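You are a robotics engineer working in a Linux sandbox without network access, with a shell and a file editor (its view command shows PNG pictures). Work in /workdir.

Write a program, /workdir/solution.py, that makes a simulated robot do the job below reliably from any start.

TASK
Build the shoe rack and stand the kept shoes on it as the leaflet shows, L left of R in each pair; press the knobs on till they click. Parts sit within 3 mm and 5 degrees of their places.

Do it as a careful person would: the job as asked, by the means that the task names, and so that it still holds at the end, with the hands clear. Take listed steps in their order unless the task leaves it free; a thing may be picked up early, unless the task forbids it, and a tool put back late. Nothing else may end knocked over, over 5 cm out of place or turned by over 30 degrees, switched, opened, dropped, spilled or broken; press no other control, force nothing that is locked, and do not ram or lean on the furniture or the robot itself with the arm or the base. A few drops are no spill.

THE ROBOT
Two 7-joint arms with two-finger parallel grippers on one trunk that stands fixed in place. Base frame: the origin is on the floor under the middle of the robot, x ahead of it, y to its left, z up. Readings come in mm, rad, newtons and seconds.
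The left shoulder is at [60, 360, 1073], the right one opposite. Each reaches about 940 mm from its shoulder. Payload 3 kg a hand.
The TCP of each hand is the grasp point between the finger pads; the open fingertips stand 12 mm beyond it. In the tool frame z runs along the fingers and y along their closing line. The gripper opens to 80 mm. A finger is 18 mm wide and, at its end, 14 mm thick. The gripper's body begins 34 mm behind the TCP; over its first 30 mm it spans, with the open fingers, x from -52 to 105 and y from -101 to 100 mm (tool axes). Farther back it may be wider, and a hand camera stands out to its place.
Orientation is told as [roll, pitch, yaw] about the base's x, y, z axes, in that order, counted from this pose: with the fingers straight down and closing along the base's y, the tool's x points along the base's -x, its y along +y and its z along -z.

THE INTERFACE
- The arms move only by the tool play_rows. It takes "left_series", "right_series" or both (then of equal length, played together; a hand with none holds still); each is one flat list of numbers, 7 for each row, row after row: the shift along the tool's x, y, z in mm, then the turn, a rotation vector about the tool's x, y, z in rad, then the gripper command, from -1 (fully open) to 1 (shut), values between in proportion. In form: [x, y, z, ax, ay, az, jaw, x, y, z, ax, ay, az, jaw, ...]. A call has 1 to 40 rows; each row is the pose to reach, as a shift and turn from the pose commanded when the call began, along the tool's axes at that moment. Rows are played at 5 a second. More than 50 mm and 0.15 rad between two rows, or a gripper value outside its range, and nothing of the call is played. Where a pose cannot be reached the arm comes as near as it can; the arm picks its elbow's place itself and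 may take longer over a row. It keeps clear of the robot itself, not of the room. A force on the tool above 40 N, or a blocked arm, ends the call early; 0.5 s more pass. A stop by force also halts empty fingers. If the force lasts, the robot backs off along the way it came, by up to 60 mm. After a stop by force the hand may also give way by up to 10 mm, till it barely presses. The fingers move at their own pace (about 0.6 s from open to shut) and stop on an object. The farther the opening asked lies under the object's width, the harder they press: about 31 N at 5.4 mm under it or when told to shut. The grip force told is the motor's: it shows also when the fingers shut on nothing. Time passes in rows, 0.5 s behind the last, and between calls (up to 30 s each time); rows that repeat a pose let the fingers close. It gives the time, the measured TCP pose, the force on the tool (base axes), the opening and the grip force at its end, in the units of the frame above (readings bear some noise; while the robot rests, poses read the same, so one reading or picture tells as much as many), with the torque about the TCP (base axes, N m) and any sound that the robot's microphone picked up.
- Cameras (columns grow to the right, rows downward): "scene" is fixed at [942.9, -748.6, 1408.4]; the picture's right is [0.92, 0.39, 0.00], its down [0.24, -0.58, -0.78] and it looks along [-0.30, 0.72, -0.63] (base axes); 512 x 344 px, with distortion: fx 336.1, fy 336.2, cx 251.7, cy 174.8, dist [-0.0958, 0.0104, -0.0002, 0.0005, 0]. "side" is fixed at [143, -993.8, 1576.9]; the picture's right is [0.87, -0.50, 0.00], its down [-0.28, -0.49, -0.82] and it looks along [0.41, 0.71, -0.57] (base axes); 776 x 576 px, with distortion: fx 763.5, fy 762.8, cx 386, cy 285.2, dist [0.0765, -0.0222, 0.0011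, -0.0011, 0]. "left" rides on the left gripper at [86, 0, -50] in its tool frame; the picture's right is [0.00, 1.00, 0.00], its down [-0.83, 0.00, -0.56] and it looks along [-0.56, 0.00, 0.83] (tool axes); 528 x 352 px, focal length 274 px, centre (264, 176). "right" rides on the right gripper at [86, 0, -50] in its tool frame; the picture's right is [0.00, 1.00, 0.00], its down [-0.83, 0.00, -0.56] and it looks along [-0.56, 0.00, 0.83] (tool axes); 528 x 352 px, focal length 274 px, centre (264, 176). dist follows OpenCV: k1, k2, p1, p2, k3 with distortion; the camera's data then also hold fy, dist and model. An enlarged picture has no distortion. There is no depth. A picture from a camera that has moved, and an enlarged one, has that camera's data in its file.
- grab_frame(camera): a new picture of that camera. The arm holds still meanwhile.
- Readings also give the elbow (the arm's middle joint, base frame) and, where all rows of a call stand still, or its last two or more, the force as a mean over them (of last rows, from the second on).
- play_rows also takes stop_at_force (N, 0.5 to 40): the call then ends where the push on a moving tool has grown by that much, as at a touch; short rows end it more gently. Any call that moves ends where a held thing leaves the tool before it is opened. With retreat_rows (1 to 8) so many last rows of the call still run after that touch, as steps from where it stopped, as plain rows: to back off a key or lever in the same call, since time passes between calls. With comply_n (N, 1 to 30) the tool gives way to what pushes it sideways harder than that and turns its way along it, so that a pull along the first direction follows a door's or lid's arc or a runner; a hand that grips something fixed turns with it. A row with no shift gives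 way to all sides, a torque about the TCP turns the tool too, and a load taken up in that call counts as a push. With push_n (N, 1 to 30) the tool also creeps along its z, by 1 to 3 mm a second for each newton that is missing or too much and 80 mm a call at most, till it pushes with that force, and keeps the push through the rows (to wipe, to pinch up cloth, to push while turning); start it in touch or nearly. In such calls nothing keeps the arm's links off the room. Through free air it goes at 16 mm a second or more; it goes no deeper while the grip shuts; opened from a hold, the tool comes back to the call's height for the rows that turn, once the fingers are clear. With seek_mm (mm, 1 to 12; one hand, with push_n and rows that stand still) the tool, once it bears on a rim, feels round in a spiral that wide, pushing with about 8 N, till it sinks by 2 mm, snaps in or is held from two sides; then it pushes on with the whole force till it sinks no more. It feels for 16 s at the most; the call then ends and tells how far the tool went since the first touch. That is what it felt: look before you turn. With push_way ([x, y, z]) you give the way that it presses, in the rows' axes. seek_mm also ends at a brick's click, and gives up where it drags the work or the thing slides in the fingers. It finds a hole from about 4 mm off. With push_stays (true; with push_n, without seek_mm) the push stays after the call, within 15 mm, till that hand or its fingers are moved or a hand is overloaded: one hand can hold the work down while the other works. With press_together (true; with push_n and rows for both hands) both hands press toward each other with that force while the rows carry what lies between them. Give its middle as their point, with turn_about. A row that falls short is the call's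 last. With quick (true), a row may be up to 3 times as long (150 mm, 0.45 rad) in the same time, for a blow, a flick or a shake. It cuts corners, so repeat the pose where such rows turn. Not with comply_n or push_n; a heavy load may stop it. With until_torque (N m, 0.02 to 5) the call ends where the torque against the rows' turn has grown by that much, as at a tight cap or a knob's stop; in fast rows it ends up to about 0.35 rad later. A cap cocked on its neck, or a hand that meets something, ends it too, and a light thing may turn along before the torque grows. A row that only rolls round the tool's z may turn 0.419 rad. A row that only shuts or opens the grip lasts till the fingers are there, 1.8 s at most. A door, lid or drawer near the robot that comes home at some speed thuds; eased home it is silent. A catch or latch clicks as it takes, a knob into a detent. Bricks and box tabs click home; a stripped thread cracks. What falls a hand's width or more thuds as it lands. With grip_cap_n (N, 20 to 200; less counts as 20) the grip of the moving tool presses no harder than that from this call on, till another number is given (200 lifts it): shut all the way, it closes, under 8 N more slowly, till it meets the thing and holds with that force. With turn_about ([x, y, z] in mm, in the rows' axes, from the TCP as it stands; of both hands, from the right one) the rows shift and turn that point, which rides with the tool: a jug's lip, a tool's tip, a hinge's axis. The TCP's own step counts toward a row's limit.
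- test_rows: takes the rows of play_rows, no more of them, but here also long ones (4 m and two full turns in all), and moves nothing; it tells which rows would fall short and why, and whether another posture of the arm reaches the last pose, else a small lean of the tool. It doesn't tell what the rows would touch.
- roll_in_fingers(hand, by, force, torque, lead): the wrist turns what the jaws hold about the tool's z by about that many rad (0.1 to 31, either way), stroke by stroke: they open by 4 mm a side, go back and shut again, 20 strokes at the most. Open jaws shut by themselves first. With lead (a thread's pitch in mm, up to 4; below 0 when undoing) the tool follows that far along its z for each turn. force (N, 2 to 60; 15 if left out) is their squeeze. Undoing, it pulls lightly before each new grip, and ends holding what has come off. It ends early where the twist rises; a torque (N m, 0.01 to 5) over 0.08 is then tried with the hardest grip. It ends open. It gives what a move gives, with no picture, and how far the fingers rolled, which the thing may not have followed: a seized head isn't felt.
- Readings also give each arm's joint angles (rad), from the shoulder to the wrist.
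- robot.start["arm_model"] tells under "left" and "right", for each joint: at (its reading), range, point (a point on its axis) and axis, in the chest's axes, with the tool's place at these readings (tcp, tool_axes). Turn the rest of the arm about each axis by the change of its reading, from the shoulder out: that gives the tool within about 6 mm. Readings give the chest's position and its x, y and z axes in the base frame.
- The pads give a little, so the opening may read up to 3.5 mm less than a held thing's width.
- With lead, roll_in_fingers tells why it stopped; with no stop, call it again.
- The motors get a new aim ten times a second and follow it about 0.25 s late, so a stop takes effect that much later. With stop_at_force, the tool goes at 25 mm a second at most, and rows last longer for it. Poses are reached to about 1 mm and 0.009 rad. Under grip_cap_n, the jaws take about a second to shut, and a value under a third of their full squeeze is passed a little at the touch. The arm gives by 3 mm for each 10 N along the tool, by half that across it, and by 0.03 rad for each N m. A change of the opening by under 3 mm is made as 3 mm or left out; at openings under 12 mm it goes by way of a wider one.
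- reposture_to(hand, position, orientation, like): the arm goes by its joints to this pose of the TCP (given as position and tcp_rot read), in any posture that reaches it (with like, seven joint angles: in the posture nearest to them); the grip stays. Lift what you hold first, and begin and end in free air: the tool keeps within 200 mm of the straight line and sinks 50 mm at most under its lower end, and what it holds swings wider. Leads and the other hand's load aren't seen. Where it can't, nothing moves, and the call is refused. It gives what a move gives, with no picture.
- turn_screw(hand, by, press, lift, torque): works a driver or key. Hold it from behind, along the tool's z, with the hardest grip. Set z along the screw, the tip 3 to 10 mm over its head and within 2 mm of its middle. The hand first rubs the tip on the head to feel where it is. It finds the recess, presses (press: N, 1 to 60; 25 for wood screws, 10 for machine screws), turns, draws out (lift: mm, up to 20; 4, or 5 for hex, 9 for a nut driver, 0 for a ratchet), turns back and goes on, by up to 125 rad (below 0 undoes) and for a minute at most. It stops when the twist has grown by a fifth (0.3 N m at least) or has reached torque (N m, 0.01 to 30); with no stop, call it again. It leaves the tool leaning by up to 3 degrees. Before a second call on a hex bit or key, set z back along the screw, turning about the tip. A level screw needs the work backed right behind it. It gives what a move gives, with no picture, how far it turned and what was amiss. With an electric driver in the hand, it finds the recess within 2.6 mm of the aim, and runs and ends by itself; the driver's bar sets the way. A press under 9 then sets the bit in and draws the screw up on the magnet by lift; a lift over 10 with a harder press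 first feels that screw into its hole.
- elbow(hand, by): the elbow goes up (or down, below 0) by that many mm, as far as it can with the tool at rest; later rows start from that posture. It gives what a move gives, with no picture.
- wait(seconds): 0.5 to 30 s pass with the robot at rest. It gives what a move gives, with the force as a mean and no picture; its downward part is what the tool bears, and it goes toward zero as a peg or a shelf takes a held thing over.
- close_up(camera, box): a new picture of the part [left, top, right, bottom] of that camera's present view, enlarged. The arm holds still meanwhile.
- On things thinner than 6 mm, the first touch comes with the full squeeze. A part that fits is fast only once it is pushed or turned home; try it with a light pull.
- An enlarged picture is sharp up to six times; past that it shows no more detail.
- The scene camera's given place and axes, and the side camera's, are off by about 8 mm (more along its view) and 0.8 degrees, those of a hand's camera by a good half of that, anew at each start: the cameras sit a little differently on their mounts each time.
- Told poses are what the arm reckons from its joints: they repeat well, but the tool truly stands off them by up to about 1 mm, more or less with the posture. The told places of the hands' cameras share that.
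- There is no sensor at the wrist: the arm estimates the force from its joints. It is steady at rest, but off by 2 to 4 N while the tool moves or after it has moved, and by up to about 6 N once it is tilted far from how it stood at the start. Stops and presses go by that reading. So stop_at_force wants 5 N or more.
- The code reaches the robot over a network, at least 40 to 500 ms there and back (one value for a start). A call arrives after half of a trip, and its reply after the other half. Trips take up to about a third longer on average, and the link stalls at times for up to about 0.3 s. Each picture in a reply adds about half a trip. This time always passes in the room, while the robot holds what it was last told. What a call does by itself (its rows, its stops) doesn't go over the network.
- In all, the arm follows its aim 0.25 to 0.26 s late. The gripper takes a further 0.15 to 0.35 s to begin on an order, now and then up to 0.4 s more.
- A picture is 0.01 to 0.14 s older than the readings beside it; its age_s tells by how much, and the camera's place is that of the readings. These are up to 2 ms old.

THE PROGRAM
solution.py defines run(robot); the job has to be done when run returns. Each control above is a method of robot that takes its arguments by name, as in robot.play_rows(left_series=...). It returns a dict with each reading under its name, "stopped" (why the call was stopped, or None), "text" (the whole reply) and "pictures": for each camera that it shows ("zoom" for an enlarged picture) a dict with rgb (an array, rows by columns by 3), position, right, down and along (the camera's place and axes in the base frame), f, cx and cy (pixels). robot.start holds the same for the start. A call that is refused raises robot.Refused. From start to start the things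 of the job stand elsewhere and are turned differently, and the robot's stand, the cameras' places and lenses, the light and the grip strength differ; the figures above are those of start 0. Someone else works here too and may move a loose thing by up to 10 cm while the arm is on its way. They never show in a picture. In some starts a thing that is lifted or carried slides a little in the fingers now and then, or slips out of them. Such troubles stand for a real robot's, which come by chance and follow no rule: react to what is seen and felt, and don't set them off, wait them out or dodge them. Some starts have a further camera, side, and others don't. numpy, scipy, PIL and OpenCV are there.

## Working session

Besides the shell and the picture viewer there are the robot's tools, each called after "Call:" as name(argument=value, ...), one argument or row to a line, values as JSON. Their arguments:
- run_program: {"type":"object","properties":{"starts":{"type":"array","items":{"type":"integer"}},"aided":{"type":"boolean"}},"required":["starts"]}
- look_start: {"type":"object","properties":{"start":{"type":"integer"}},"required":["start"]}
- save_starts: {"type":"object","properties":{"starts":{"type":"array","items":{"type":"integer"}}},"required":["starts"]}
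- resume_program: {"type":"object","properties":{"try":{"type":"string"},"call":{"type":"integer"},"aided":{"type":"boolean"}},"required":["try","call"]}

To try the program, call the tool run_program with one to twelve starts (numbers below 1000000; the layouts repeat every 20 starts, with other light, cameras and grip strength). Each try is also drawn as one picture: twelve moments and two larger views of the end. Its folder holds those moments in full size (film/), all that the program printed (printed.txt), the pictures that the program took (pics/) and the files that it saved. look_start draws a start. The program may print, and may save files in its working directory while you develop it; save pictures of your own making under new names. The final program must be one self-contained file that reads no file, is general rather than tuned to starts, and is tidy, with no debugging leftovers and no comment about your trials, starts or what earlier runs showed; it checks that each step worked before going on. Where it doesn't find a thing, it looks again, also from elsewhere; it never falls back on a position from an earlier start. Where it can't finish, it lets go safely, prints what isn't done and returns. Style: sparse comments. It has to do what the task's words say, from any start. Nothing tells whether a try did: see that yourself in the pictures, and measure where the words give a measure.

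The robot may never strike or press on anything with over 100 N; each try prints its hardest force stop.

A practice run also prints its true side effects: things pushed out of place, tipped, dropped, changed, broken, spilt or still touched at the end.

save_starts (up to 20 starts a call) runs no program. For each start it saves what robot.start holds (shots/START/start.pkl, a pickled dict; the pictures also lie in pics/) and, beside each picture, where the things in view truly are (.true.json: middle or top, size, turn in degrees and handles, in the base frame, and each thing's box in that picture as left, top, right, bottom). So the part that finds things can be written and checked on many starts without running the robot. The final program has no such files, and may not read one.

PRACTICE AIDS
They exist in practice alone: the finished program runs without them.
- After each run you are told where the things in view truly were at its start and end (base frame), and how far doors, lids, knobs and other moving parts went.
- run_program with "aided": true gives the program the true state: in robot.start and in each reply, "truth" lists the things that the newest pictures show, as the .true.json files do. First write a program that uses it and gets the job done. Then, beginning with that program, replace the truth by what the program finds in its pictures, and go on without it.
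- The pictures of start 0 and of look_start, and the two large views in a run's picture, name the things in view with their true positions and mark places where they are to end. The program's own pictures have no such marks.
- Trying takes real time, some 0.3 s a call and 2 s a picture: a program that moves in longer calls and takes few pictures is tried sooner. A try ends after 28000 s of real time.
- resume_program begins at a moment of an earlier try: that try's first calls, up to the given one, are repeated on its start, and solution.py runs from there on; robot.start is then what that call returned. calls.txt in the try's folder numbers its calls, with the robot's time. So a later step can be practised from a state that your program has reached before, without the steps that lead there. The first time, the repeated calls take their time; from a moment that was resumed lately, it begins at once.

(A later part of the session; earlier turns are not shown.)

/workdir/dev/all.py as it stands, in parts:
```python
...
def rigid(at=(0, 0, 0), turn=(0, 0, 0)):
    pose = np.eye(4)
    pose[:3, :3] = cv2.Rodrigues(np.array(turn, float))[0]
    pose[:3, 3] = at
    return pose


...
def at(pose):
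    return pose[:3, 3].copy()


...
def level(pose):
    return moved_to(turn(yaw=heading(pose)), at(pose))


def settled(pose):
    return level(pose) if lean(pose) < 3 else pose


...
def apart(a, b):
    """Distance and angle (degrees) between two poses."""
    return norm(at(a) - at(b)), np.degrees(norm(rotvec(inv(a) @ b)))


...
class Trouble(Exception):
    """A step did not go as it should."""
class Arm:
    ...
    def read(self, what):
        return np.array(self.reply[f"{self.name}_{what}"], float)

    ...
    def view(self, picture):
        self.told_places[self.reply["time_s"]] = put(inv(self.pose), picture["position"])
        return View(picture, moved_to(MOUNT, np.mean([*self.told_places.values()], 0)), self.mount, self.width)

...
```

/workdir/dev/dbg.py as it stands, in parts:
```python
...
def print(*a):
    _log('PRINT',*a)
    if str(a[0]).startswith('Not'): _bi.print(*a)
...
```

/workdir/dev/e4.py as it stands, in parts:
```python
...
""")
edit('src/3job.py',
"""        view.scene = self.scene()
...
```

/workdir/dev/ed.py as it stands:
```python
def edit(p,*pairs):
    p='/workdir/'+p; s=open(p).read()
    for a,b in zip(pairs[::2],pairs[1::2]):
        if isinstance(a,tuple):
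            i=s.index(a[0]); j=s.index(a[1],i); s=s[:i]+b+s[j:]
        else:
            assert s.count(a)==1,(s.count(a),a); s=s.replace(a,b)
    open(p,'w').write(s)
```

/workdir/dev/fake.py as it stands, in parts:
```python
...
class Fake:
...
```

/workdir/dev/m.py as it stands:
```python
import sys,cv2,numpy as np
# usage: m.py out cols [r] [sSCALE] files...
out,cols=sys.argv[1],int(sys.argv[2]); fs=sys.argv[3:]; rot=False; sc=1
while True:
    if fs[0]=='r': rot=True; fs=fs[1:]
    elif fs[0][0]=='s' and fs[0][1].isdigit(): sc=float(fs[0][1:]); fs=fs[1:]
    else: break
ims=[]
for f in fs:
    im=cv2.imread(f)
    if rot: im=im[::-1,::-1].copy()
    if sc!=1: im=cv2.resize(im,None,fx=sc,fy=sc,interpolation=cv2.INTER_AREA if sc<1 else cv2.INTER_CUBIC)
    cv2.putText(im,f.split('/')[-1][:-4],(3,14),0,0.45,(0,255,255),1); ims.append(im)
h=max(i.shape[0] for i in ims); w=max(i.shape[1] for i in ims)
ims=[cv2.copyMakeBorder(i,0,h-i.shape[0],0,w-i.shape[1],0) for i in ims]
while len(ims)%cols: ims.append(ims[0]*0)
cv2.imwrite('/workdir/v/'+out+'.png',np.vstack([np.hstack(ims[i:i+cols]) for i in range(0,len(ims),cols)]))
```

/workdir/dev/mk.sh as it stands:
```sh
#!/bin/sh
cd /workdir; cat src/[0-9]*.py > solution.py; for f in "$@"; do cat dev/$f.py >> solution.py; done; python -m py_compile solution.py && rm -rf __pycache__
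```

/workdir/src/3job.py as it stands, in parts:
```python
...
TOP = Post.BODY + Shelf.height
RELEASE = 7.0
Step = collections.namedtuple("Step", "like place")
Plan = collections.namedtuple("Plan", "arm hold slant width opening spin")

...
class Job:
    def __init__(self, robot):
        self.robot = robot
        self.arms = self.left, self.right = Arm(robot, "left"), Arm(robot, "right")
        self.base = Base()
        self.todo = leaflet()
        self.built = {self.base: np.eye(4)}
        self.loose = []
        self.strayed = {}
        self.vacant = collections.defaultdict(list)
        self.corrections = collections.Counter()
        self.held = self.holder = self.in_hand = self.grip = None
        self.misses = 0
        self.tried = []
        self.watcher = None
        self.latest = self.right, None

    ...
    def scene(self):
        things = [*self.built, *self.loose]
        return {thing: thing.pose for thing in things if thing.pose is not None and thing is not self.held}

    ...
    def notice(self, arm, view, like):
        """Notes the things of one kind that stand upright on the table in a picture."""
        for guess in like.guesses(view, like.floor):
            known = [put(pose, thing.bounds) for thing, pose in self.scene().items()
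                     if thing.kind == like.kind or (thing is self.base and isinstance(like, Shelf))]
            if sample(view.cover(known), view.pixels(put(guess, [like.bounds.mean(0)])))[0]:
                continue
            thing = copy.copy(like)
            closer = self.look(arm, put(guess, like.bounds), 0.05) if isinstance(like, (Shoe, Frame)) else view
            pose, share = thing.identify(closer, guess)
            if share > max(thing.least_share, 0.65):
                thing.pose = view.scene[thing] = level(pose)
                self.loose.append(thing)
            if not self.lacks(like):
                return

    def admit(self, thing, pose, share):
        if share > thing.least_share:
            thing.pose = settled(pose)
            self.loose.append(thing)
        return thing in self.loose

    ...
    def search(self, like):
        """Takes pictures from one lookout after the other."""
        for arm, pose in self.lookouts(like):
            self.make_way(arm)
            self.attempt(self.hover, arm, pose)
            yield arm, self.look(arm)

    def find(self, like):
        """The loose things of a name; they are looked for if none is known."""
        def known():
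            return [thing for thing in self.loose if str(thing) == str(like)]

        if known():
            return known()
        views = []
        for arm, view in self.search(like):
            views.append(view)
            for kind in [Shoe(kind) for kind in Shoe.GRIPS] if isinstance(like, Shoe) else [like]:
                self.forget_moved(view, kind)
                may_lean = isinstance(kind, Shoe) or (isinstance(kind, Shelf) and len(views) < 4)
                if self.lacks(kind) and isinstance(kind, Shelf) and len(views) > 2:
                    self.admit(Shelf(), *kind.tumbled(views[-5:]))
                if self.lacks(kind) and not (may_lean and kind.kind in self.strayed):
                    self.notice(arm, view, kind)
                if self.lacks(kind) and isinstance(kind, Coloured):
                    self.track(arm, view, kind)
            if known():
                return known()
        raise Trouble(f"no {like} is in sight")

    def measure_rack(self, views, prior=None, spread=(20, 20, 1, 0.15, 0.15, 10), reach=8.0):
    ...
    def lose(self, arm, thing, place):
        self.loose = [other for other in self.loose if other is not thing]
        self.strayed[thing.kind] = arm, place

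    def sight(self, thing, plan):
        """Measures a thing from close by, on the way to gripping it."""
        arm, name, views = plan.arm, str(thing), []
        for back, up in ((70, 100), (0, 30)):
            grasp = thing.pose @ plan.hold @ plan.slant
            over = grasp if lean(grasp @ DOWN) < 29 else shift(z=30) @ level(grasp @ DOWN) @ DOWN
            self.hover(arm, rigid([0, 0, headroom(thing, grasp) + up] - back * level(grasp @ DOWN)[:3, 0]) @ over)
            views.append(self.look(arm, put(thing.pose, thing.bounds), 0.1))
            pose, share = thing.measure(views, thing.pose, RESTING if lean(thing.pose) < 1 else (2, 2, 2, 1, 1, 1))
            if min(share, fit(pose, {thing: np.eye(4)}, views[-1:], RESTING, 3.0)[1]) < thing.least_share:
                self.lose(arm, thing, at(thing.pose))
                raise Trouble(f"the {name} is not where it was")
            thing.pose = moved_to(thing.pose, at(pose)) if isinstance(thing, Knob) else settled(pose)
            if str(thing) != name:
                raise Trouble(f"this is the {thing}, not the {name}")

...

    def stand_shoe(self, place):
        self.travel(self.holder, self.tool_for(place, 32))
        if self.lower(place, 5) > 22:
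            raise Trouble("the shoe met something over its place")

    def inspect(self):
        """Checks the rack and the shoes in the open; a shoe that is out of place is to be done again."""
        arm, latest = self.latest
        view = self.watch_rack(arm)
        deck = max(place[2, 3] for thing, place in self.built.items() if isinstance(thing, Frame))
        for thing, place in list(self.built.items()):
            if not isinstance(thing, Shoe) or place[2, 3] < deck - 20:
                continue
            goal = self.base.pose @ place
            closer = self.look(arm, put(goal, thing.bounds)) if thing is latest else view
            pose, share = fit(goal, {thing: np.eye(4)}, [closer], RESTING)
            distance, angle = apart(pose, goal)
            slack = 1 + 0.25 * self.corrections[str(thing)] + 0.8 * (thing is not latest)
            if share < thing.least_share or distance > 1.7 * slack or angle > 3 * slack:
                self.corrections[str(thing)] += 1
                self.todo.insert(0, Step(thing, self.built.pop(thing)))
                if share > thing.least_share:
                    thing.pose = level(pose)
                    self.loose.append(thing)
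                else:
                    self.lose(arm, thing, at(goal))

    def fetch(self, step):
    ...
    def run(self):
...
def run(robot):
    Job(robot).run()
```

```bash
cd /workdir && python dev/acc.py 037 038 039 040 041 | tail -6; python - <<'E'
import glob,re,numpy as np,collections
np.set_printoptions(precision=2,suppress=True)
# measurement error of shoe relative to rack's measurement error, in the rack frame (≈ base frame)
D=collections.defaultdict(list); O=collections.defaultdict(list)
for r in sorted(sum([glob.glob(f'runs/{n}_start*') for n in('037','038','039','040','041')],[])):
    last=None; seen=set()
    try: L=open(r+'/log.txt').read().split('\n')
    except: continue
    for l in L:
        m=re.search(r'fit\d+ (\S+) (.*?) \[([\d, ]+)\] s(\S+) \[(.*?)\] \[(.*?)\] err \[(.*?)\] z (\S+) yaw (\S+)',l)
        if not m: continue
        who,name,v,s,d,a,e,z,y=m.groups(); e=np.array(e.split(),float)
        if name=='base' and 'spot_rack' in who: last=e,int(v.split(',')[0])
        if 'inspect' in who and name!='base' and last is not None and int(v)!=last[1] and abs(e).max()<5:
            D[name].append(np.r_[e-last[0],float(y)]); O[name].append(np.r_[np.array(d.split(),float)[:2],float(a.split()[2])])
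for k in D: print(k,len(D[k]),'meas err',np.mean(D[k],0),np.std(D[k],0),' seen offset',np.median(O[k],0),np.std(O[k],0))
E
```

```text
boot-31.5 [-0.27, -0.58, -0.28] [0.92, 0.71, 0.71] 2.5
boot31.5 [-0.4, -0.51, 0.37] [0.9, 0.61, 0.48] 3.1
strap shoe35.5 [-0.16, -0.2, 0.36] [0.69, 0.95, 0.57] 1.9
strap shoe98.5 [-0.1, -0.45, 0.05] [1.02, 0.58, 0.56] 2.8
trainer-35.5 [0.14, 0.08, -0.14] [0.99, 0.74, 1.01] 2.5
trainer-98.5 [-0.08, 0.05, -0.09] [1.13, 0.84, 0.51] 2.5
boot L 51 meas err [0.19 0.48 0.2 ] [0.48 0.44 0.45]  seen offset [-0.2  0.   0.5] [0.98 0.63 0.5 ]
boot R 57 meas err [ 0.09  0.08 -0.07] [0.4  0.4  0.55]  seen offset [-0.3 -0.6 -0.4] [1.11 0.68 0.45]
strap shoe L 31 meas err [ 0.55  1.45 -0.52] [0.73 0.51 0.37]  seen offset [ 0.1  0.6 -0.3] [1.07 0.74 0.63]
strap shoe R 38 meas err [0.45 0.71 0.03] [0.61 0.48 0.38]  seen offset [ 0.4 -0.2  0.3] [1.11 1.53 1.44]
trainer L 27 meas err [ 0.13  0.5  -0.56] [0.77 0.43 0.46]  seen offset [ 0.1  0.  -0.5] [1.51 0.74 0.88]
trainer R 29 meas err [ 1.15 -0.42  0.39] [1.01 0.58 0.41]  seen offset [ 1.  -0.6  0.2] [1.02 0.77 0.91]
```

```bash
cd /workdir && python dev/acc.py 037 038 039 040 041 | python -c "
import sys,re,numpy as np
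for l in sys.stdin:
    v=re.findall(r'(-?[\d.]+), ?(-?[\d.]+), ?(-?\d+)\|',l)
    if v and max(np.hypot(float(a),float(b)) for a,b,c in v)>2.35: print(l.rstrip())
"
```

```text
/037_start4  0.0,-2.5,-2| -1.0,-0.5, 0|
039_start40  0.1,-0.5, 0| -3.1, 0.4, 0|
039_start55 -1.4,-0.5, 0| -1.5,-0.5, 0| -0.6,-1.5, 0| -2.7,-0.5, 1|  0.6, 0.5, 1|  0.7, 0.5, 0|
041_start41  1.0, 0.5, 0|  0.0, 0.5, 1|  1.0, 0.5, 1|  0.0,-0.5, 1|  2.0, 1.5, 0|  2.0, 1.5, 0|
```

```bash
cd /workdir && dev/lg 039_start40 0 999 'inspect boot L|sight boot L' | cut -c1-150 | head -14; dev/lg 039_start40 40 70 'rack|lower' | cut -c1-150 | head -8; echo; dev/lg 039_start55 0 999 'strap shoe L' | cut -c1-150 | tail -6; echo; dev/lg 041_start41 480 999 'inspect|rack' | cut -c1-150 | tail -10
```

```text
 47 fit87 attempt-sight boot L [27] s0.85 [0.3 -0.3 -0.2] [0. 0. -0.2] err [0.5 0.6] z -0.5 yaw -0.1 tilt 0.0/0
 47 fit89 attempt-sight boot L [27] s0.85 [-0. 0. -0.1] [0. 0. 0.] err [0.5 0.6] z -0.6 yaw -0.1 tilt 0.1/0
 49 fit90 attempt-sight boot L [27, 28] s0.86 [0. 0. -0.3] [0. 0.1 0.] err [0.5 0.6] z -0.8 yaw -0.1 tilt 0.1/0
 49 fit92 attempt-sight boot L [28] s0.85 [-0. -0.1 -0.] [0. 0. 0.2] err [0.5 0.5] z -0.8 yaw 0.1 tilt 0.1/0
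 65 fit117 attempt-sight boot L [32] s0.86 [0.3 -0.3 -0.1] [0. 0. -0.2] err [0.2 1.1] z -0.7 yaw 0.4 tilt 0.0/0
 65 fit119 attempt-sight boot L [32] s0.86 [-0. -0. -0.] [0. 0. 0.] err [0.2 1.1] z -0.7 yaw 0.4 tilt 0.1/0
 67 fit120 attempt-sight boot L [32, 33] s0.86 [0.1 -0.1 -0.1] [0. 0. 0.2] err [0.3 1.] z -0.7 yaw 0.5 tilt 0.0/0
 67 fit122 attempt-sight boot L [33] s0.86 [0.1 -0.1 -0.] [0. 0. 0.2] err [0.3 0.9] z -0.8 yaw 0.7 tilt 0.1/0
 79 fit124 attempt-inspect boot L [35] s0.80 [-2.3 1.9 -0.1] [0. -0. 2.4] err [-0.7 1.1] z -0.5 yaw 0.7 tilt 0.0/0
 84 fit126 attempt-sight boot L [37] s0.87 [-0.5 -2. 0.1] [-0. 0. 0.2] err [-1.1 -0.8] z -0.4 yaw 0.9 tilt 0.0/0
 84 fit128 attempt-sight boot L [37] s0.86 [-0. 0.1 0.] [-0. 0. -0.1] err [-1.1 -0.7] z -0.3 yaw 0.8 tilt 0.1/0
 86 fit129 attempt-sight boot L [37, 38] s0.85 [-0.1 0.5 0.4] [-0. 0. -0.1] err [-1.2 -0.3] z 0.0 yaw 0.8 tilt 0.0/0
 86 fit131 attempt-sight boot L [38] s0.83 [-0. 0. 0.2] [-0. -0. -0.1] err [-1.3 -0.3] z 0.2 yaw 0.7 tilt 0.0/0
 98 fit133 attempt-inspect boot L [40] s0.81 [-2.3 0.9 -0.1] [0. 0. 0.2] err [-1.4 0.5] z -0.2 yaw 0.8 tilt 0.1/0
 45 fit86 rack [26] s0.99 [0.9 -0.2 -0.5] [0. -0. 0.2] err [-0.5 0.5] z -0.8 yaw 0.4 tilt 0.0/0
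 63 fit93 track-tumbled boot L [30, 31] s0.85 [-0.1 1.4 0.6] [0.4 0.2 2.5] err [0.1 1.1] z -0.6 yaw 0.5 tilt 0.5/0
 63 fit94 track-tumbled boot R [30, 31] s0.59 [-1. -1.2 0.7] [-0.5 1.1 -0.7] err [-0.2 -0.8] z -0.5 yaw -2.7 tilt 1.2/0
 63 fit95 track-tumbled boot L [30, 31] s0.27 [-5.8 5.3 6.8] [9.7 6.2 21.6] err [4.9 -6.4] z -6.2 yaw -152.7 tilt 81.7/0
 63 fit96 track-tumbled boot R [30, 31] s0.32 [-6.3 4.8 7.3] [10.9 8. 16.] err [4.4 -6.7] z -5.6 yaw -159.6 tilt 80.4/0
 63 fit97 track-tumbled boot L [30, 31] s0.85 [-0.4 -8.2 0.3] [0.5 0.2 -12.5] err [0.1 1.1] z -0.6 yaw 0.5 tilt 0.5/0
 63 fit98 track-tumbled boot R [30, 31] s0.45 [2.4 1.2 1.6] [-0.1 -1. 1.4] err [-0.5 11.1] z 0.7 yaw 14.4 tilt 1.0/0
 63 fit99 track-tumbled boot L [30, 31] s0.26 [6. -2.1 -18.1] [0.3 -6.2 0.3] err [18.3 -1.5] z 11.4 yaw 178.4 tilt 34.2/0

 502 fit534 track-tumbled strap shoe L [138, 139] s0.55 [0.5 0.4 2.4] [1.5 -1.8 1.1] err [-0.5 0.6] z 3.0 yaw 0.8 tilt 2.7/0
 504 fit537 attempt-sight strap shoe L [140] s0.52 [0.4 0.3 -0.] [0. -0. -0.] err [-0.1 1.3] z 0.6 yaw -0.3 tilt 0.0/0
 506 fit540 attempt-sight strap shoe L [140, 141] s0.53 [0. -0.1 0.] [0. -0. 0.2] err [-0.2 1.1] z 0.6 yaw -0.5 tilt 0.0/0
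 517 fit544 attempt-inspect strap shoe L [142] s0.77 [-1.6 0.6 0.1] [0. -0. 0.] err [0.4 1.2] z -2.4 yaw -0.6 tilt 0.2/0
 551 fit582 attempt-inspect strap shoe L [151] s0.76 [-1.5 0.5 -0.] [0. -0. -0.] err [0.2 1.4] z -2.3 yaw -0.7 tilt 0.3/0
 585 fit620 attempt-inspect strap shoe L [160] s0.76 [-1.5 0.8 0.1] [0. -0. 0.1] err [0.2 1.5] z -2.0 yaw -0.5 tilt 0.2/0

 571 fit508 track-tumbled trainer R [154, 155] s0.27 [-2.5 4.5 -0.3] [-8.5 -7.8 -22.5] err [50.8 4.5] z -5.0 yaw -174.6 tilt 11.5/0
 571 fit509 track-tumbled trainer L [154, 155] s0.44 [0.3 -11.1 1.7] [-8.9 -2.3 5.9] err [0.9 -2.3] z 12.4 yaw -178.7 tilt 81.2/0
 571 fit510 track-tumbled trainer R [154, 155] s0.47 [-2.9 5.6 -0.7] [-0.2 -0.6 16.1] err [3.2 -4.4] z 29.1 yaw -166.5 tilt 89.9/0
 571 fit511 track-tumbled trainer L [154, 155] s0.43 [1.4 3.9 -1.7] [8.6 -5.5 0.2] err [-1.4 0.2] z -2.0 yaw 0.7 tilt 9.8/0
 571 fit512 track-tumbled trainer R [154, 155] s0.76 [0.1 0.1 0.3] [0.5 0.1 -0.1] err [-0. 0.3] z -0.0 yaw 0.4 tilt 0.3/0
 586 fit519 rack [158] s0.84 [-0.3 0.3 -2.3] [0.1 0.1 0.] err [1. 0.1] z -2.6 yaw 0.1 tilt 0.2/0
 586 fit520 attempt-inspect strap shoe L [158] s0.76 [0.1 0.4 -0.] [0. -0. 0.] err [1.2 0.7] z -2.4 yaw -0.9 tilt 0.1/0
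 586 fit521 attempt-inspect strap shoe R [158] s0.71 [1.7 1. 0.2] [-0. -0. 0.4] err [2. 0.4] z -2.3 yaw -0.5 tilt 0.1/0
 586 fit522 attempt-inspect trainer L [158] s0.77 [0.6 1.3 0.2] [-0. -0. -0.6] err [0. -0.3] z -2.4 yaw -0.5 tilt 0.1/0
 587 fit523 attempt-inspect trainer R [159] s0.60 [1.1 0.3 0.4] [0. -0.1 -0.] err [0.6 -1.3] z -2.3 yaw 0.1 tilt 0.1/0
```

```bash
cd /workdir && dev/lg 039_start40 68 135 'inspect boot L|lower|take-|PRINT|let_go' | cut -c1-170 | head -24; echo; for r in 040_start40 037_start0; do dev/lg $r 0 999 'inspect' | cut -c1-150 | awk '!s[$4 $5 $6]++' | head -8; done; ls -d runs/037*
```

```text
 70 take-feel right [757.8, -397.3, 823.4] [0. -7. 92.] F [0.0, -1.5, 0.5] w 64.2 0.0 t142 el [337 -405 1237]
 71 take-jaws right [757.5, -397.1, 823.9] [-0. -7. 93.] F [-0.8, -1.9, 1.9] w 47.5 35.3 t144 el [337 -405 1239]
 74 lower-feel right [755.9, 42.6, 847.0] [-0. -7. 88.] F [-0.3, 0.6, -0.8] w 45.6 38.1 TOUCH t156 el [349 -220 1135]
 79 fit124 attempt-inspect boot L [35] s0.80 [-2.3 1.9 -0.1] [0. -0. 2.4] err [-0.7 1.1] z -0.5 yaw 0.7 tilt 0.0/0
 89 take-feel left [753.2, 40.8, 841.4] [0. -7. -89.] F [0.4, 0.2, 1.4] w 63.8 0.1 t191 el [355 281 1188]
 90 take-jaws left [752.9, 41.0, 842.1] [0. -7. -89.] F [-0.7, 0.2, 3.2] w 47.9 33.7 t193 el [354 282 1190]
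 93 lower-feel left [755.0, 41.0, 843.1] [0. -7. -92.] F [0.4, 0.8, 2.5] w 47.5 33.0 TOUCH t200 el [356 282 1187]
 98 fit133 attempt-inspect boot L [40] s0.81 [-2.3 0.9 -0.1] [0. 0. 0.2] err [-1.4 0.5] z -0.2 yaw 0.8 tilt 0.1/0
 105 take-feel left [753.6, 41.9, 841.2] [-0. 0. -91.] F [-0.8, -0.2, 0.6] w 63.5 0.0 t225 el [353 262 1180]
 106 take-jaws left [752.9, 40.9, 841.3] [-0. 0. -91.] F [-1.9, -0.3, 2.2] w 47.9 33.4 t227 el [353 262 1180]
 109 lower-feel left [754.9, 40.9, 843.0] [-0. 0. -91.] F [-1.7, 0.4, 2.3] w 47.5 32.2 TOUCH t233 el [353 262 1178]
 114 fit141 attempt-inspect boot L [44] s0.81 [-2.5 0.5 -0.1] [0. 0. 0.2] err [-1.3 0.1] z -0.2 yaw 0.9 tilt 0.1/0
 126 take-feel right [600.4, -224.7, 823.3] [0. 0. 86.] F [-1.6, -0.6, -0.2] w 63.8 0.0 t270 el [274 -360 1320]
 127 take-jaws right [599.9, -224.5, 824.3] [0. -0. 86.] F [-4.2, 0.0, 1.9] w 47.5 35.8 t273 el [273 -359 1320]
 130 PRINT DROP boot R [-149.1 -240.4 6.] 0.0 None
 130 PRINT Trouble: the held thing left the tool

 79 fit124 attempt-inspect boot L [35] s0.80 [-0.9 0.2 -0.] [0.1 -0. 0.8] err [-0.3 1.3] z -0.6 yaw -0.1 tilt 0.1/0
 112 fit164 attempt-inspect boot L [43] s0.76 [-0.6 0.3 -0.1] [0. -0. 0.7] err [0. 1.4] z -0.8 yaw -0.1 tilt 0.1/0
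 113 fit165 attempt-inspect boot R [44] s0.73 [-0.5 0. 0.1] [0. -0. -0.4] err [-0.9 0.2] z -0.7 yaw -0.2 tilt 0.1/0
 135 fit186 attempt-inspect boot L [49] s0.76 [-0.9 0.5 -0.] [0. -0.1 0.7] err [-0.1 1.5] z -0.9 yaw -0.1 tilt 0.3/0
 135 fit187 attempt-inspect boot R [49] s0.73 [-0.3 -0.2 0.1] [-0. -0.1 -0.5] err [-0.4 -0.1] z -1.0 yaw -0.3 tilt 0.3/0
 158 fit257 attempt-inspect boot L [54] s0.69 [-0.9 0.1 0.1] [-0. -0. 0.7] err [-1.1 0.5] z -0.5 yaw 0.0 tilt 0.2/0
 158 fit258 attempt-inspect boot R [54] s0.69 [-0.3 -0.2 0.1] [-0. -0. -0.5] err [-1.4 -0.8] z -0.5 yaw -0.1 tilt 0.1/0
 181 fit271 attempt-inspect boot L [59] s0.72 [-0.6 -0. 0.] [-0. -0. 0.7] err [-0.9 0.8] z -0.8 yaw -0.0 tilt 0.1/0
 57 fit69 attempt-inspect boot L [26] s0.84 [-0.4 -0.1 -0.1] [0.1 -0. 0.] err [1.5 -0.8] z -0.6 yaw 0.5 tilt 0.2/0
 72 fit77 attempt-inspect boot L [29] s0.73 [-0.5 -0.5 0.] [0. -0.1 -0.1] err [1.5 -0.9] z -0.7 yaw 0.4 tilt 0.2/0
 73 fit78 attempt-inspect boot R [30] s0.76 [1.1 -1.7 -0.1] [-0.1 -0.1 -0.6] err [1.4 -1.1] z -0.8 yaw -0.1 tilt 0.2/0
 88 fit86 attempt-inspect boot L [33] s0.73 [-0.4 -0.4 -0.1] [0.1 -0.1 0.2] err [1.5 -0.9] z -1.0 yaw 0.6 tilt 0.2/0
 89 fit87 attempt-inspect boot R [34] s0.75 [0.9 -0.9 0.1] [-0. -0.1 -0.3] err [1. -1.3] z -0.7 yaw 0.1 tilt 0.3/0
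 115 fit105 attempt-inspect boot L [41] s0.73 [-0.4 -0.2 -0.] [0. -0.1 -0.2] err [1.5 -0.8] z -1.0 yaw 0.3 tilt 0.1/0
 115 fit106 attempt-inspect boot R [41] s0.72 [0.7 -1.1 0.] [-0. -0.1 -1.] err [1. -1.6] z -1.0 yaw -0.5 tilt 0.1/0
 134 fit114 attempt-inspect boot L [46] s0.72 [-0.6 -0.2 0.1] [0. -0.1 -0.1] err [0.5 -0.5] z -1.2 yaw 0.1 tilt 0.0/0
runs/037_start0
runs/037_start1
runs/037_start11
runs/037_start12
runs/037_start13
runs/037_start2
runs/037_start3
runs/037_start4
runs/037_start5
runs/037_start6
runs/037_start8
runs/037_start9
```

```bash
cd /workdir && cat > dev/t50.py <<'E'
import glob,re,sys,numpy as np,collections
np.set_printoptions(precision=2,suppress=True)
N=0; first=collections.defaultdict(list)
for r in sorted(sum([glob.glob(f'runs/{n}_start*') for n in sys.argv[1:]],[])):
    try: L=open(r+'/log.txt').read().split('\n')
    except: continue
    H=collections.defaultdict(list); rv=None; grip=None
    for l in L:
        m=re.search(r'take-jaws (\w+) \[.*?\] \[(.*?)\].* w (\S+) (\S+)',l)
        if m: grip=m[1][0]+str(int(float(m[3])))+'/'+str(int(float(m[4])))
        m=re.search(r'lower-feel (\w+) \[.*?\] \[(.*?)\]',l)
        if m: ori=','.join(str(int(float(x))) for x in m[2].split()[1:])
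        m=re.search(r'fit\d+ (\S+) (.*?) \[([\d, ]+)\] s(\S+) \[(.*?)\] \[(.*?)\]',l)
        if not m: continue
        who,name,v,s,d,a=m.groups()
        if name=='base': rv=int(v.split(',')[0])
        elif 'inspect' in who and int(v)!=rv and int(v)>rv:
            d=np.array(d.split(),float); H[name].append((grip,ori,d[0],d[1],float(a.split()[2])))
    for k,v in H.items():
        N+=1; first[k[:-2],v[0][0][1:3]].append(v[0][2:])
        if len(v)>1: print(r[5:],k,' | '.join(f'{g} {o} {x:.1f} {y:.1f} {a:.1f}' for g,o,x,y,a in v))
print(N)
for k,v in sorted(first.items()):
    v=np.array(v); v=v[np.hypot(v[:,0],v[:,1])<5]
    if len(v)>3: print(k,len(v),v.mean(0),v.std(0))
E
python dev/t50.py 030 031 032 033 034 035 037 038 039 040 041
```

```text
030_start103 boot R r48/22 0,88 1.6 -0.8 0.2 | r48/22 0,88 1.3 -1.3 -0.1
030_start103 strap shoe L r37/26 0,-2 1.9 1.9 -1.2 | l38/27 0,-3 -1.5 -1.2 -1.0
030_start103 strap shoe R r10/27 0,88 1.7 3.9 5.0 | r38/27 0,-2 -0.3 0.6 -0.2
030_start103 trainer R r36/27 0,-2 4.1 -0.1 3.4 | r36/26 0,-2 1.0 -1.3 -0.1
030_start108 strap shoe R r11/38 -8,97 0.9 1.7 2.9 | l37/37 0,7 -1.0 -0.1 0.7
030_start108 trainer L r36/38 0,6 3.9 -1.4 -3.6 | l36/38 0,7 -0.7 -0.3 -0.1
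030_start108 trainer R r35/37 0,6 1.9 -0.4 -0.7 | r36/37 0,7 1.5 0.1 -0.7
034_start40 strap shoe L r38/38 25,178 2.7 1.1 -0.5 | l38/38 0,-1 0.1 0.7 0.1
034_start40 strap shoe R r10/39 0,89 1.9 0.3 0.3 | l38/39 -7,-2 -1.1 0.8 0.9
034_start40 trainer L r35/38 -7,-1 1.4 1.1 -0.5 | r36/38 -7,-2 0.0 0.4 -0.1
034_start43 strap shoe L r37/25 0,-3 -0.8 2.0 -0.2 | l38/26 0,-3 0.4 1.6 -0.3
034_start43 strap shoe R r10/26 0,87 1.6 -1.0 -0.3 | r38/26 0,-3 -0.6 0.7 -0.2
034_start46 strap shoe L l37/32 0,-1 3.1 0.9 -0.8 | l38/32 0,-1 -2.1 -0.1 -0.7
034_start46 strap shoe R r37/32 0,-2 1.8 0.7 0.6 | l37/31 0,-1 -0.8 -0.8 0.5
034_start48 boot R r48/23 0,96 -1.6 -2.2 -0.8 | r48/22 0,97 1.2 -0.3 -0.5
034_start48 strap shoe R r11/24 0,97 2.2 0.1 0.7 | l37/24 0,6 -0.4 0.2 0.5
034_start48 trainer L r36/24 -7,6 1.8 -0.8 -2.6 | l36/24 0,6 -1.4 -0.7 0.3
034_start48 trainer R r36/24 0,6 3.1 1.4 3.4 | r36/24 0,6 2.1 0.7 3.3 | r36/25 -7,7 2.0 -0.5 -0.5
034_start51 strap shoe R r10/28 0,85 0.8 -1.5 0.1 | r38/29 0,-5 -0.6 -0.8 -0.1
034_start51 trainer R r10/28 0,85 4.2 -2.1 0.5 | r36/28 0,-5 1.4 -0.5 -0.8
034_start54 boot R r47/32 0,88 1.5 -1.4 -0.3 | r47/31 0,88 1.3 -0.4 0.2
035_start113 boot R r47/29 0,86 1.4 -1.3 0.1 | r47/29 0,86 0.9 -0.7 -0.3
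035_start113 strap shoe R r11/32 -8,86 1.0 1.8 3.6 | l37/33 0,-5 -0.4 0.2 0.0
035_start113 trainer L r36/33 0,-4 2.5 -1.3 -3.5 | l36/33 0,-4 -1.2 0.4 -0.5
035_start114 strap shoe L r37/40 0,-3 2.3 1.9 -0.8 | l38/41 0,-2 0.1 0.8 -1.2
035_start114 strap shoe R r10/41 0,87 1.8 -0.7 -0.5 | l37/40 0,-3 -1.0 0.4 0.9
035_start115 strap shoe L l37/38 -7,-1 2.1 0.5 -0.3 | l38/38 0,-1 -0.2 1.7 -0.2
035_start115 strap shoe R r10/39 0,89 1.2 -2.1 -0.7 | l38/38 0,-1 -0.3 0.6 0.0
035_start115 trainer R r35/38 0,-1 0.9 -2.2 0.1 | r36/39 0,0 -0.4 -0.9 0.6
035_start116 strap shoe L l37/27 0,2 2.4 0.8 -1.3 | l38/28 0,2 -1.1 0.1 0.2
035_start118 strap shoe L l37/27 0,1 2.2 2.1 -1.1 | l38/27 0,1 -0.4 1.9 0.5
035_start118 strap shoe R r10/26 0,91 1.1 -1.8 -0.9 | l38/26 0,1 0.0 1.1 0.2
035_start118 trainer R r36/26 0,1 1.7 -0.8 0.4 | r36/26 0,1 0.4 -0.8 0.1
035_start121 strap shoe R r10/38 0,90 0.9 1.9 2.3 | l37/37 0,1 0.6 -1.8 0.3
035_start122 strap shoe L r38/25 -20,0 1.2 0.7 -0.7 | r10/26 -20,0 1.1 0.6 -0.6
035_start127 boot R r47/26 0,91 1.7 -1.2 0.1 | r47/29 0,91 -0.1 -1.4 -0.4
035_start131 strap shoe R r10/23 0,85 2.0 -1.0 0.1 | r38/23 0,-6 0.0 0.3 0.3
037_start0 boot R r48/27 0,88 1.1 -1.7 -0.6 | r48/28 -7,89 0.9 -0.9 -0.3
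037_start2 boot R r47/27 0,90 -3.5 -1.1 -1.4 | r48/23 0,90 0.1 -0.8 -1.6
037_start4 boot R r47/41 0,90 0.6 -1.7 -1.5 | r47/40 0,91 -0.6 -1.6 -1.5
038_start21 boot R r47/35 0,90 -1.6 -1.2 -0.3 | r48/36 0,90 -0.4 -1.0 0.2
038_start28 boot L r48/20 0,97 -1.8 0.2 0.9 | l49/19 0,-83 -0.4 0.6 0.7
038_start31 boot R r48/25 0,85 -3.9 -1.0 -0.6 | r48/25 0,85 -1.3 -0.4 0.1
039_start40 boot L r47/35 -7,88 -2.3 1.9 2.4 | l47/33 -7,-92 -2.3 0.9 0.2 | l47/33 0,-91 -2.5 0.5 0.2
039_start42 boot R r49/21 0,90 1.4 -1.4 -1.1 | r49/19 0,90 0.7 -0.5 -1.0
039_start51 strap shoe R r10/29 0,85 1.1 -2.4 -0.8 | r37/28 0,-5 0.1 0.2 0.2
039_start51 trainer L r36/28 0,-5 2.0 -0.2 -1.3 | r36/28 0,-6 1.1 0.0 -1.2
039_start55 boot R r47/38 0,89 -1.8 -0.5 -0.1 | r47/40 0,89 -1.0 -0.9 -0.3
039_start57 boot R r48/25 -14,93 -1.8 1.2 -0.2 | r48/25 0,94 -1.6 -0.8 -0.4
039_start57 strap shoe R r10/30 0,94 0.4 -2.1 -1.9 | r38/30 0,4 -0.5 0.4 0.5
040_start40 strap shoe L r38/39 25,178 2.7 0.4 -2.6 | l38/39 0,-2 0.3 0.7 -0.1
040_start40 strap shoe R r10/39 0,88 1.6 -1.4 -1.1 | l38/39 -7,-2 -0.1 0.2 0.9
040_start40 trainer L r35/39 -7,-2 4.7 -0.2 -3.3 | r36/39 -7,-2 0.8 1.0 -1.1
040_start42 strap shoe L r38/24 -14,0 -0.5 0.6 0.6 | r12/24 -14,0 -0.5 0.6 0.6
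040_start42 strap shoe R r38/23 -7,0 -2.1 0.2 1.4 | l38/23 0,-1 -0.7 0.3 0.4
040_start42 trainer R r36/23 0,0 1.3 -1.3 1.2 | r36/23 0,0 0.4 -1.7 -0.1
040_start44 boot L r47/31 0,91 -2.3 -0.2 1.8 | l47/33 0,-89 0.1 0.2 -0.0
040_start44 boot R r47/30 0,91 -1.3 -1.1 -0.9 | r47/33 0,90 -1.1 -1.0 0.2
040_start44 strap shoe L l37/35 -7,0 1.4 -1.1 -1.0 | l38/34 0,1 -0.7 -1.2 -1.0
040_start44 strap shoe R r10/35 0,90 1.3 -1.9 0.4 | l37/35 0,0 -0.1 -0.3 0.4
040_start47 strap shoe L r37/32 -7,1 1.2 1.7 -0.2 | l37/31 0,1 0.1 -0.3 -0.5
040_start47 trainer R r36/31 0,0 2.3 1.4 2.9 | r36/31 0,1 -1.0 -1.2 0.2
040_start56 strap shoe R r10/30 0,92 2.6 -2.2 -1.2 | l37/30 0,2 -0.7 0.4 0.1
040_start59 strap shoe L r37/36 -7,3 -0.1 1.7 0.0 | l38/36 0,3 -0.5 0.2 0.1
040_start59 strap shoe R r11/36 -8,92 3.3 -0.9 1.2 | r38/36 0,3 -0.5 1.9 0.8
040_start59 trainer L r35/37 0,3 -1.7 0.1 -0.4 | r36/37 0,3 -1.3 1.1 -0.2
041_start41 strap shoe L l37/33 0,1 3.4 0.0 -1.9 | l38/34 0,1 0.0 -0.2 -0.2
041_start43 strap shoe L r37/25 0,-3 -0.4 2.0 -0.2 | l38/25 0,-3 0.7 1.4 -0.3
041_start48 boot R r49/21 0,96 1.3 -1.5 -0.9 | r48/21 0,97 0.8 -1.1 -0.3
041_start48 strap shoe R r10/24 0,97 2.4 -1.8 -0.3 | l37/24 0,6 -0.7 0.1 0.4
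041_start48 trainer R r36/25 0,7 2.2 -0.8 -0.2 | r36/24 0,7 1.8 -0.5 -0.4
041_start49 strap shoe R r10/24 0,84 1.5 1.8 2.2 | l38/24 -7,-7 -0.5 -0.6 0.9 | l38/24 0,-6 -0.5 -1.1 0.2
041_start49 trainer L r37/24 0,-7 -4.2 1.7 -0.7 | l37/23 0,-7 -0.0 -0.7 -0.5
041_start50 trainer L r35/36 0,0 1.7 -0.8 -0.1 | r36/36 0,-1 -0.9 0.0 -0.2
041_start50 trainer R r36/35 0,0 2.1 -1.4 -0.1 | r36/35 0,0 -0.6 -1.5 -0.2
041_start51 strap shoe R r10/29 0,85 1.7 1.0 3.3 | r38/29 0,-5 -0.4 0.6 0.2
041_start51 trainer R r36/29 0,-5 2.4 -0.6 -0.1 | r36/29 0,-5 3.0 0.5 3.1 | r36/28 0,-5 1.2 -1.0 -0.9
041_start52 boot L r48/27 0,96 2.0 -0.4 0.5 | l49/21 0,-85 0.2 0.9 -0.2
041_start52 strap shoe R r10/28 0,95 1.9 -0.5 0.0 | l37/29 0,5 -0.2 -1.0 0.9
041_start53 boot R r48/31 0,86 -2.0 0.1 0.2 | r48/28 0,86 -0.6 -0.5 -0.4
041_start53 strap shoe R r11/34 -8,86 0.2 4.8 4.7 | l38/34 0,-4 0.1 -0.1 0.6
041_start54 strap shoe L r37/34 0,-2 1.9 0.4 0.1 | l37/33 0,-2 0.1 1.2 -0.5
041_start54 strap shoe R r10/33 0,88 1.7 -1.3 0.1 | r37/34 0,-2 0.2 -0.1 -0.1
041_start54 trainer R r36/34 0,-2 2.1 -1.1 -0.0 | r36/33 0,-2 0.3 -1.6 0.3
041_start57 strap shoe L r37/31 0,3 1.9 -0.1 -0.2 | l38/30 0,4 -0.5 1.0 -0.8
041_start57 strap shoe R r10/31 0,93 1.2 -1.4 -1.4 | r38/30 0,3 -0.6 0.8 1.0
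041_start58 strap shoe R r10/29 0,90 1.4 -4.8 -4.8 | l38/28 0,0 -0.4 0.1 0.0
300
('boot', '46') 6 [0.03 0.63 0.32] [0.33 0.53 0.48]
('boot', '47') 53 [-0.19 -0.28  0.32] [1.05 0.83 0.78]
('boot', '48') 56 [-0.08 -0.27  0.16] [1.05 0.62 0.57]
('boot', '49') 20 [ 0.39 -0.46  0.01] [0.76 0.66 0.66]
('strap shoe', '10') 31 [ 1.26 -0.53  0.35] [0.61 1.44 1.39]
('strap shoe', '11') 6 [1.32 1.47 2.58] [1.1  1.77 1.36]
('strap shoe', '37') 37 [ 0.88  0.76 -0.49] [1.12 0.73 0.47]
('strap shoe', '38') 7 [ 0.71  0.44 -0.26] [1.64 0.46 1.16]
('trainer', '35') 28 [ 0.58 -0.11 -0.05] [1.18 0.7  0.85]
('trainer', '36') 52 [ 0.76 -0.19 -0.12] [1.24 0.74 1.34]
```

```bash
cd /workdir && python - <<'E'
import sys; sys.path.insert(0,'dev')
from ed import edit
edit('src/3job.py',
'''RELEASE = 7.0
''','''RELEASE = 7.0
CORRECTIONS = 6
''',
'''        self.corrections = collections.Counter()
''','''        self.errors = collections.defaultdict(list)
''',
'''    def stand_shoe(self, place):
''','''    def stand_shoe(self, place):
        """Stands a shoe in its place, allowing for any error that has outlasted a correction."""
        place = place @ rigid(-0.6 * sum(self.errors[str(self.held)][1:], np.zeros(3)))
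''',
'''    def inspect(self):
        """Checks the rack and the shoes in the open; a shoe that is out of place is to be done again."""
''','''    def redo(self, arm, shoe, seen):
        if len(self.errors[str(shoe)]) > CORRECTIONS:
            print(f"Not done: the {shoe} is not seen in its place")
            return
        self.todo.insert(0, Step(shoe, self.built.pop(shoe)))
        if seen is None:
            self.lose(arm, shoe, at(shoe.pose))
        else:
            shoe.pose = level(seen)
            self.loose.append(shoe)

    def inspect(self):
        """Checks the rack and the shoes in the open; a shoe that is out of place is to be done again."""
''',
'''            if not isinstance(thing, Shoe) or place[2, 3] < deck - 20:
''','''            errors = self.errors[str(thing)]
            if not isinstance(thing, Shoe) or place[2, 3] < deck - 20 or len(errors) > CORRECTIONS:
''',
'''            slack = 1 + 0.25 * self.corrections[str(thing)] + 0.8 * (thing is not latest)
''','''            slack = 1 + 0.15 * len(errors) + 0.8 * (thing is not latest)
''',
'''                self.corrections[str(thing)] += 1
                self.todo.insert(0, Step(thing, self.built.pop(thing)))
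                if share > thing.least_share:
                    thing.pose = level(pose)
                    self.loose.append(thing)
                else:
                    self.lose(arm, thing, at(goal))
''','''                errors.append(at(inv(goal) @ pose) * [1, 1, 0] * (distance < 5))
                self.redo(arm, thing, pose if share > thing.least_share else None)
''')
E
grep -n "corrections" dev/*.py | head; grep -n OUT dev/*.py dev/pr | head -3; dev/mk.sh dbg; awk 'length>120' src/*.py; for n in 3 5; do OMP_NUM_THREADS=1 timeout 280 python dev/fake.py $n 2>&1 | tail -2 | cut -c1-200; done
```

```text
dev/all.py:1035:        self.corrections = collections.Counter()
dev/all.py:1531:            slack = 1 + 0.25 * self.corrections[str(thing)] + 0.8 * (thing is not latest)
dev/all.py:1533:                self.corrections[str(thing)] += 1
dev/good_029.py:1022:        self.corrections = collections.Counter()
dev/good_029.py:1506:            slack = 1 + 0.25 * self.corrections[str(thing)] + 0.8 * (thing is not latest)
dev/good_029.py:1508:                self.corrections[str(thing)] += 1
dev/good_036.py:1028:        self.corrections = collections.Counter()
dev/good_036.py:1520:            slack = 1 + 0.25 * self.corrections[str(thing)] + 0.8 * (thing is not latest)
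dev/good_036.py:1522:                self.corrections[str(thing)] += 1
dev/good_042.py:1035:        self.corrections = collections.Counter()
dev/pr:2:for d in /workdir/runs/$1_*; do echo "${d#*start}:$(grep PRINT $d/log.txt | sed 's/ PRINT//; s/Trouble: //; s/stopped in row.*left the tool.*/OUT/; s/ 0.0 None//; s/\.[0-9]*//g; s/  */ /g; s/the //g' | cut -c1-${2:-60} | awk '{k=$0; $1=""; if($0!=p) printf "%s;",k; else printf "+"; p=$0}')"; done
  !! hand hits shelf let_go
layout 3 errors 1 1 1 1 1 1 0 0 1 0 0 0 0 1 1 323 calls 97 pics 43 s
Not done: post, shelf, knob, knob, knob, knob, strap shoe L, strap shoe R, trainer L, trainer R
layout 5 errors 0 1 1 1 1 136 445 315 298 218 199 471 301 428 257 220 calls 77 pics 33 s
```

```bash
cd /workdir && OMP_NUM_THREADS=1 timeout 280 python dev/fake.py 5 2>&1 | uniq -c | tail -12 | cut -c1-160; head -c 1800 dev/fake.py; grep -n "slip\|drop" dev/fake.py | cut -c1-200 | head
```

```text
     13 Trouble: the post is not where it was
      1 Not done: post, shelf, knob, knob, knob, knob, strap shoe L, strap shoe R, trainer L, trainer R
      1 layout 5 errors 0 1 1 1 1 136 445 315 298 218 199 471 301 428 257 220 calls 77 pics 34 s
"""offline stand-in: crude renderer + kinematics, only for catching logic errors"""
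from u import *
import time
def layout(s):
    th={}
    for c in ['scene','side','left','right']:
        for t in json.load(open(f'/workdir/shots/{s}/pics/000_{c}.true.json'))['things']: th[(t['name'],tuple(t['centre']))]=t
    W=[];n={}
    for t in th.values():
        k=t['name'].split()[-1]; n[k]=n.get(k,0)+1
        if k=='block': continue
        o={'base':Base,'shelf':Shelf,'post':Post,'knob':Knob}.get(k,lambda:Shoe(t['name'][8:],3-2*n[k]))()
        o.pose=tpose(t,k in('base','shelf'))@shift(z=16*(k=='post')); W.append(o)
    P=[o for o in W if o.kind=='post']
    if len(P)<4:
        P.sort(key=lambda o:o.pose[0,3]); o=Post(); o.pose=P[0].pose@shift(-75); W.append(o)
    return W
COL={'boot':(100,70,150),'strap shoe':(170,50,50),'trainer':(205,115,55),'knob':(65,115,75)}
def solids(o):
    wd=(235,180,125) if o.kind=='shelf' else (190,145,100)
    if isinstance(o,Frame):
        return [(box((x-12,x+12),(-134,134),(-18,-12.5)),wd) for x in(0,29,-29,58,-58)]+[(box((-74,74),(-134,134),(-22,-13)),(40,30,20))]+[(box((74*s,84*s),(-134,134),(-22,0)),wd) for s in(1,-1)]+[(box((-84,84),(134*s,160*s),(-22,0)),wd) for s in(1,-1)]
    return list(zip(o.boxes,[wd,(215,215,215),(180,125,75)]))
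V0=type('V0',(View,),{'__init__':View.__init__})
class Fake:
    class Refused(Exception): pass
    def __init__(s,st):
        s.start=pickle.load(open(f'/workdir/shots/{st}/start.pkl','rb')); s.W=layout(st); s.r={k:v for k,v in s.start.items() if k!='pictures'}; s.t=0
        s.P={n:Arm(s,n).pose for n in('left','right')}; s.w={n:79.9 for n in s.P}; s.h={}; s.calls=s.pics=0; s.hook=None
    def reply(s,**k):
        s.calls+=1
        for n,p in s.P.items():
            s.r[n+'_position']=at(p).rou
```

```bash
cd /workdir && tail -c 900 dev/fake.py; cat > dev/t51.py <<'E'
import sys; sys.argv=sys.argv[:1]
import fake,u
from u import *
import importlib
G=Job.sight.__globals__
f=fake.Fake(5); print([at(o.pose).round() for o in f.W if o.kind=='post'])
of=G['fit']; on=[0]
def nf(prior,parts,views,*a,**k):
    p,s=of(prior,parts,views,*a,**k)
    if on[0]: print('  ',at(p).round(1),round(s,2),len(views)); cv2.imwrite(f'/workdir/v/f{len(views)}.png',views[-1].rgb[...,::-1])
    return p,s
G['fit']=nf
os_=Job.sight; n=[0]
def s(self,t,p):
    on[0]=t.kind=='post'
    try: return os_(self,t,p)
    except Trouble:
        n[0]+=1
        if n[0]>1: sys.exit()
        raise
    finally: on[0]=0
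Job.sight=s
Job(f).run()
E
cd dev && OMP_NUM_THREADS=1 python t51.py | tail -12
```

```text
   def close_up(s,camera,box):
        p=s.start['pictures'][camera]; k=528/(box[2]-box[0]); return s.reply(pictures={'zoom':s.shot(camera,p['f']*k,(p['cx']-box[0])*k,(p['cy']-box[1])*k)})
Arm.calibrate=lambda self:True; Base.least_share=0.55
def report(R,st,t0):
    B=[o for o in R.W if o.kind=='base'][0]; e=[min(apart(o.pose,B.pose@p)[0] for o in R.W if str(o)==str(t)) for t,p in leaflet()]
    print('layout',st,'errors',' '.join(str(round(x)) for x in e),R.calls,'calls',R.pics,'pics',round(time.time()-t0),'s')
if __name__=='__main__':
    if sys.argv[1]=='dbg':
        os.makedirs('/tmp/fk',exist_ok=True); os.chdir('/tmp/fk'); os.system('rm -f /tmp/fk/*')
        import u; exec(compile(open('/workdir/dev/dbg.py').read(),'/workdir/dev/dbg.py','exec'),u.__dict__); run=u.run; del sys.argv[1]
    for st in map(int,sys.argv[1:]):
        t0=time.time(); R=Fake(st); run(R); report(R,st,t0)
   [501.7 103.9 762.1] 0.49 1
Trouble: the post is not where it was
   [564.7 286.9 761.9] 0.97 1
   [564.7 286.9 761.8] 0.97 1
   [564.6 286.9 761.9] 0.96 2
   [564.6 287.  762. ] 0.96 1
   [639.9 287.4 762. ] 0.96 1
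   [639.9 287.4 762. ] 0.96 1
   [639.9 287.3 762. ] 0.96 2
   [640.  287.2 762. ] 0.96 1
   [502.1 103.8 762.1] 0.49 1
   [501.9 103.8 762.1] 0.48 1[ WARN:0@10.451] global loadsave.cpp:1063 imwrite_ Unsupported depth image for selected encoder is fallbacked to CV_8U.
```

```bash
cd /workdir/dev && cat >> t51.py <<'E'
E
sed -i 's/^Job(f).run()/on_=Job.notice\ndef no(self,arm,view,like):\n    on_(self,arm,view,like)\n    if like.kind=="post": print("notice",at(arm.aim).round(),[at(t.pose).round()[:2].tolist() for t in self.loose if t.kind=="post"]); cv2.imwrite("\/workdir\/v\/f2.png",np.uint8(view.rgb[...,::-1]))\nJob.notice=no\nJob(f).run()/' t51.py && OMP_NUM_THREADS=1 python t51.py 2>&1 | grep -v "^   " | cut -c1-220; cd ..; python dev/m.py a 2 v/f1.png v/f2.png
```

```text
[ WARN:0@9.116] global loadsave.cpp:1063 imwrite_ Unsupported depth image for selected encoder is fallbacked to CV_8U.
[array([490., 287., 762.]), array([565., 287., 762.]), array([640., 287., 762.]), array([715., 287., 762.])]
notice [ 575.  139. 1080.] [[490.0, 287.0], [501.0, 94.0], [565.0, 287.0], [640.0, 287.0]]
Trouble: the post is not where it was
notice [ 481.   94. 1100.] []
notice [ 575.  139. 1080.] [[501.0, 94.0]]
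```

View /workdir/v/a.png

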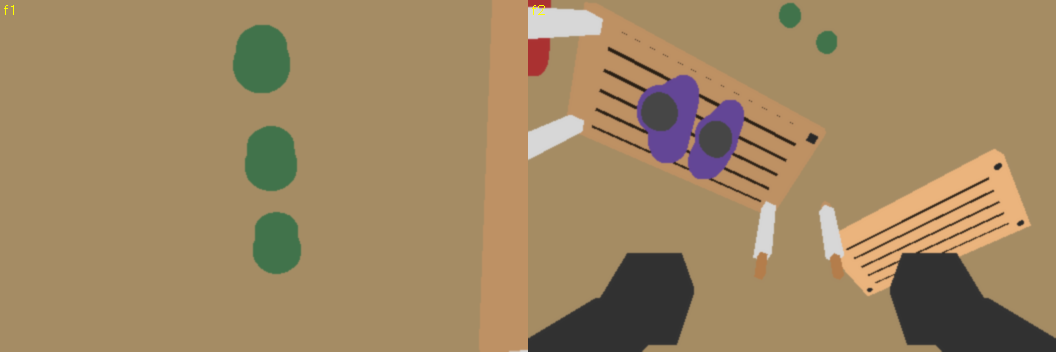

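```bash
cd /workdir && python - <<'E'
import sys; sys.path.insert(0,'dev')
from ed import edit
edit('src/3job.py',
'''        self.strayed = {}
''','''        self.strayed = {}
        self.refuted = []
''',
'''            if share > max(thing.least_share, 0.65):
                thing.pose = view.scene[thing] = level(pose)
                self.loose.append(thing)
''','''            if share > 0.65 and self.admit(thing, level(pose), share):
                view.scene[thing] = thing.pose
''',
'''        if share > thing.least_share:
            thing.pose = settled(pose)
''','''        """Takes a find for real, unless closer looks have refuted it again and again."""
        if share > thing.least_share and sum(apart(pose, other)[0] < 25 for other in self.refuted) < 3:
            thing.pose = settled(pose)
''',
'''        raise Trouble(f"no {like} is in sight")
''','''        self.refuted.clear()
        raise Trouble(f"no {like} is in sight")
''',
'''                self.lose(arm, thing, at(thing.pose))
                raise Trouble(f"the {name} is not where it was")
''','''                self.refuted.append(thing.pose)
                self.lose(arm, thing, at(thing.pose))
                raise Trouble(f"the {name} is not where it was")
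''')
E
dev/mk.sh dbg; awk 'length>120' src/*.py; OMP_NUM_THREADS=1 timeout 280 python dev/fake.py 5 7 2>&1 | grep -v '!!' | uniq -c | tail -6 | cut -c1-160
```

```text
      3 Trouble: the post is not where it was
      1 Trouble: no knob is in sight
      1 layout 5 errors 0 1 1 1 1 1 1 1 1 2 2 2 1 2 2 413 calls 136 pics 63 s
      1 layout 7 errors 1 1 1 1 1 1 0 0 1 1 1 1 0 0 0 326 calls 98 pics 41 s
```

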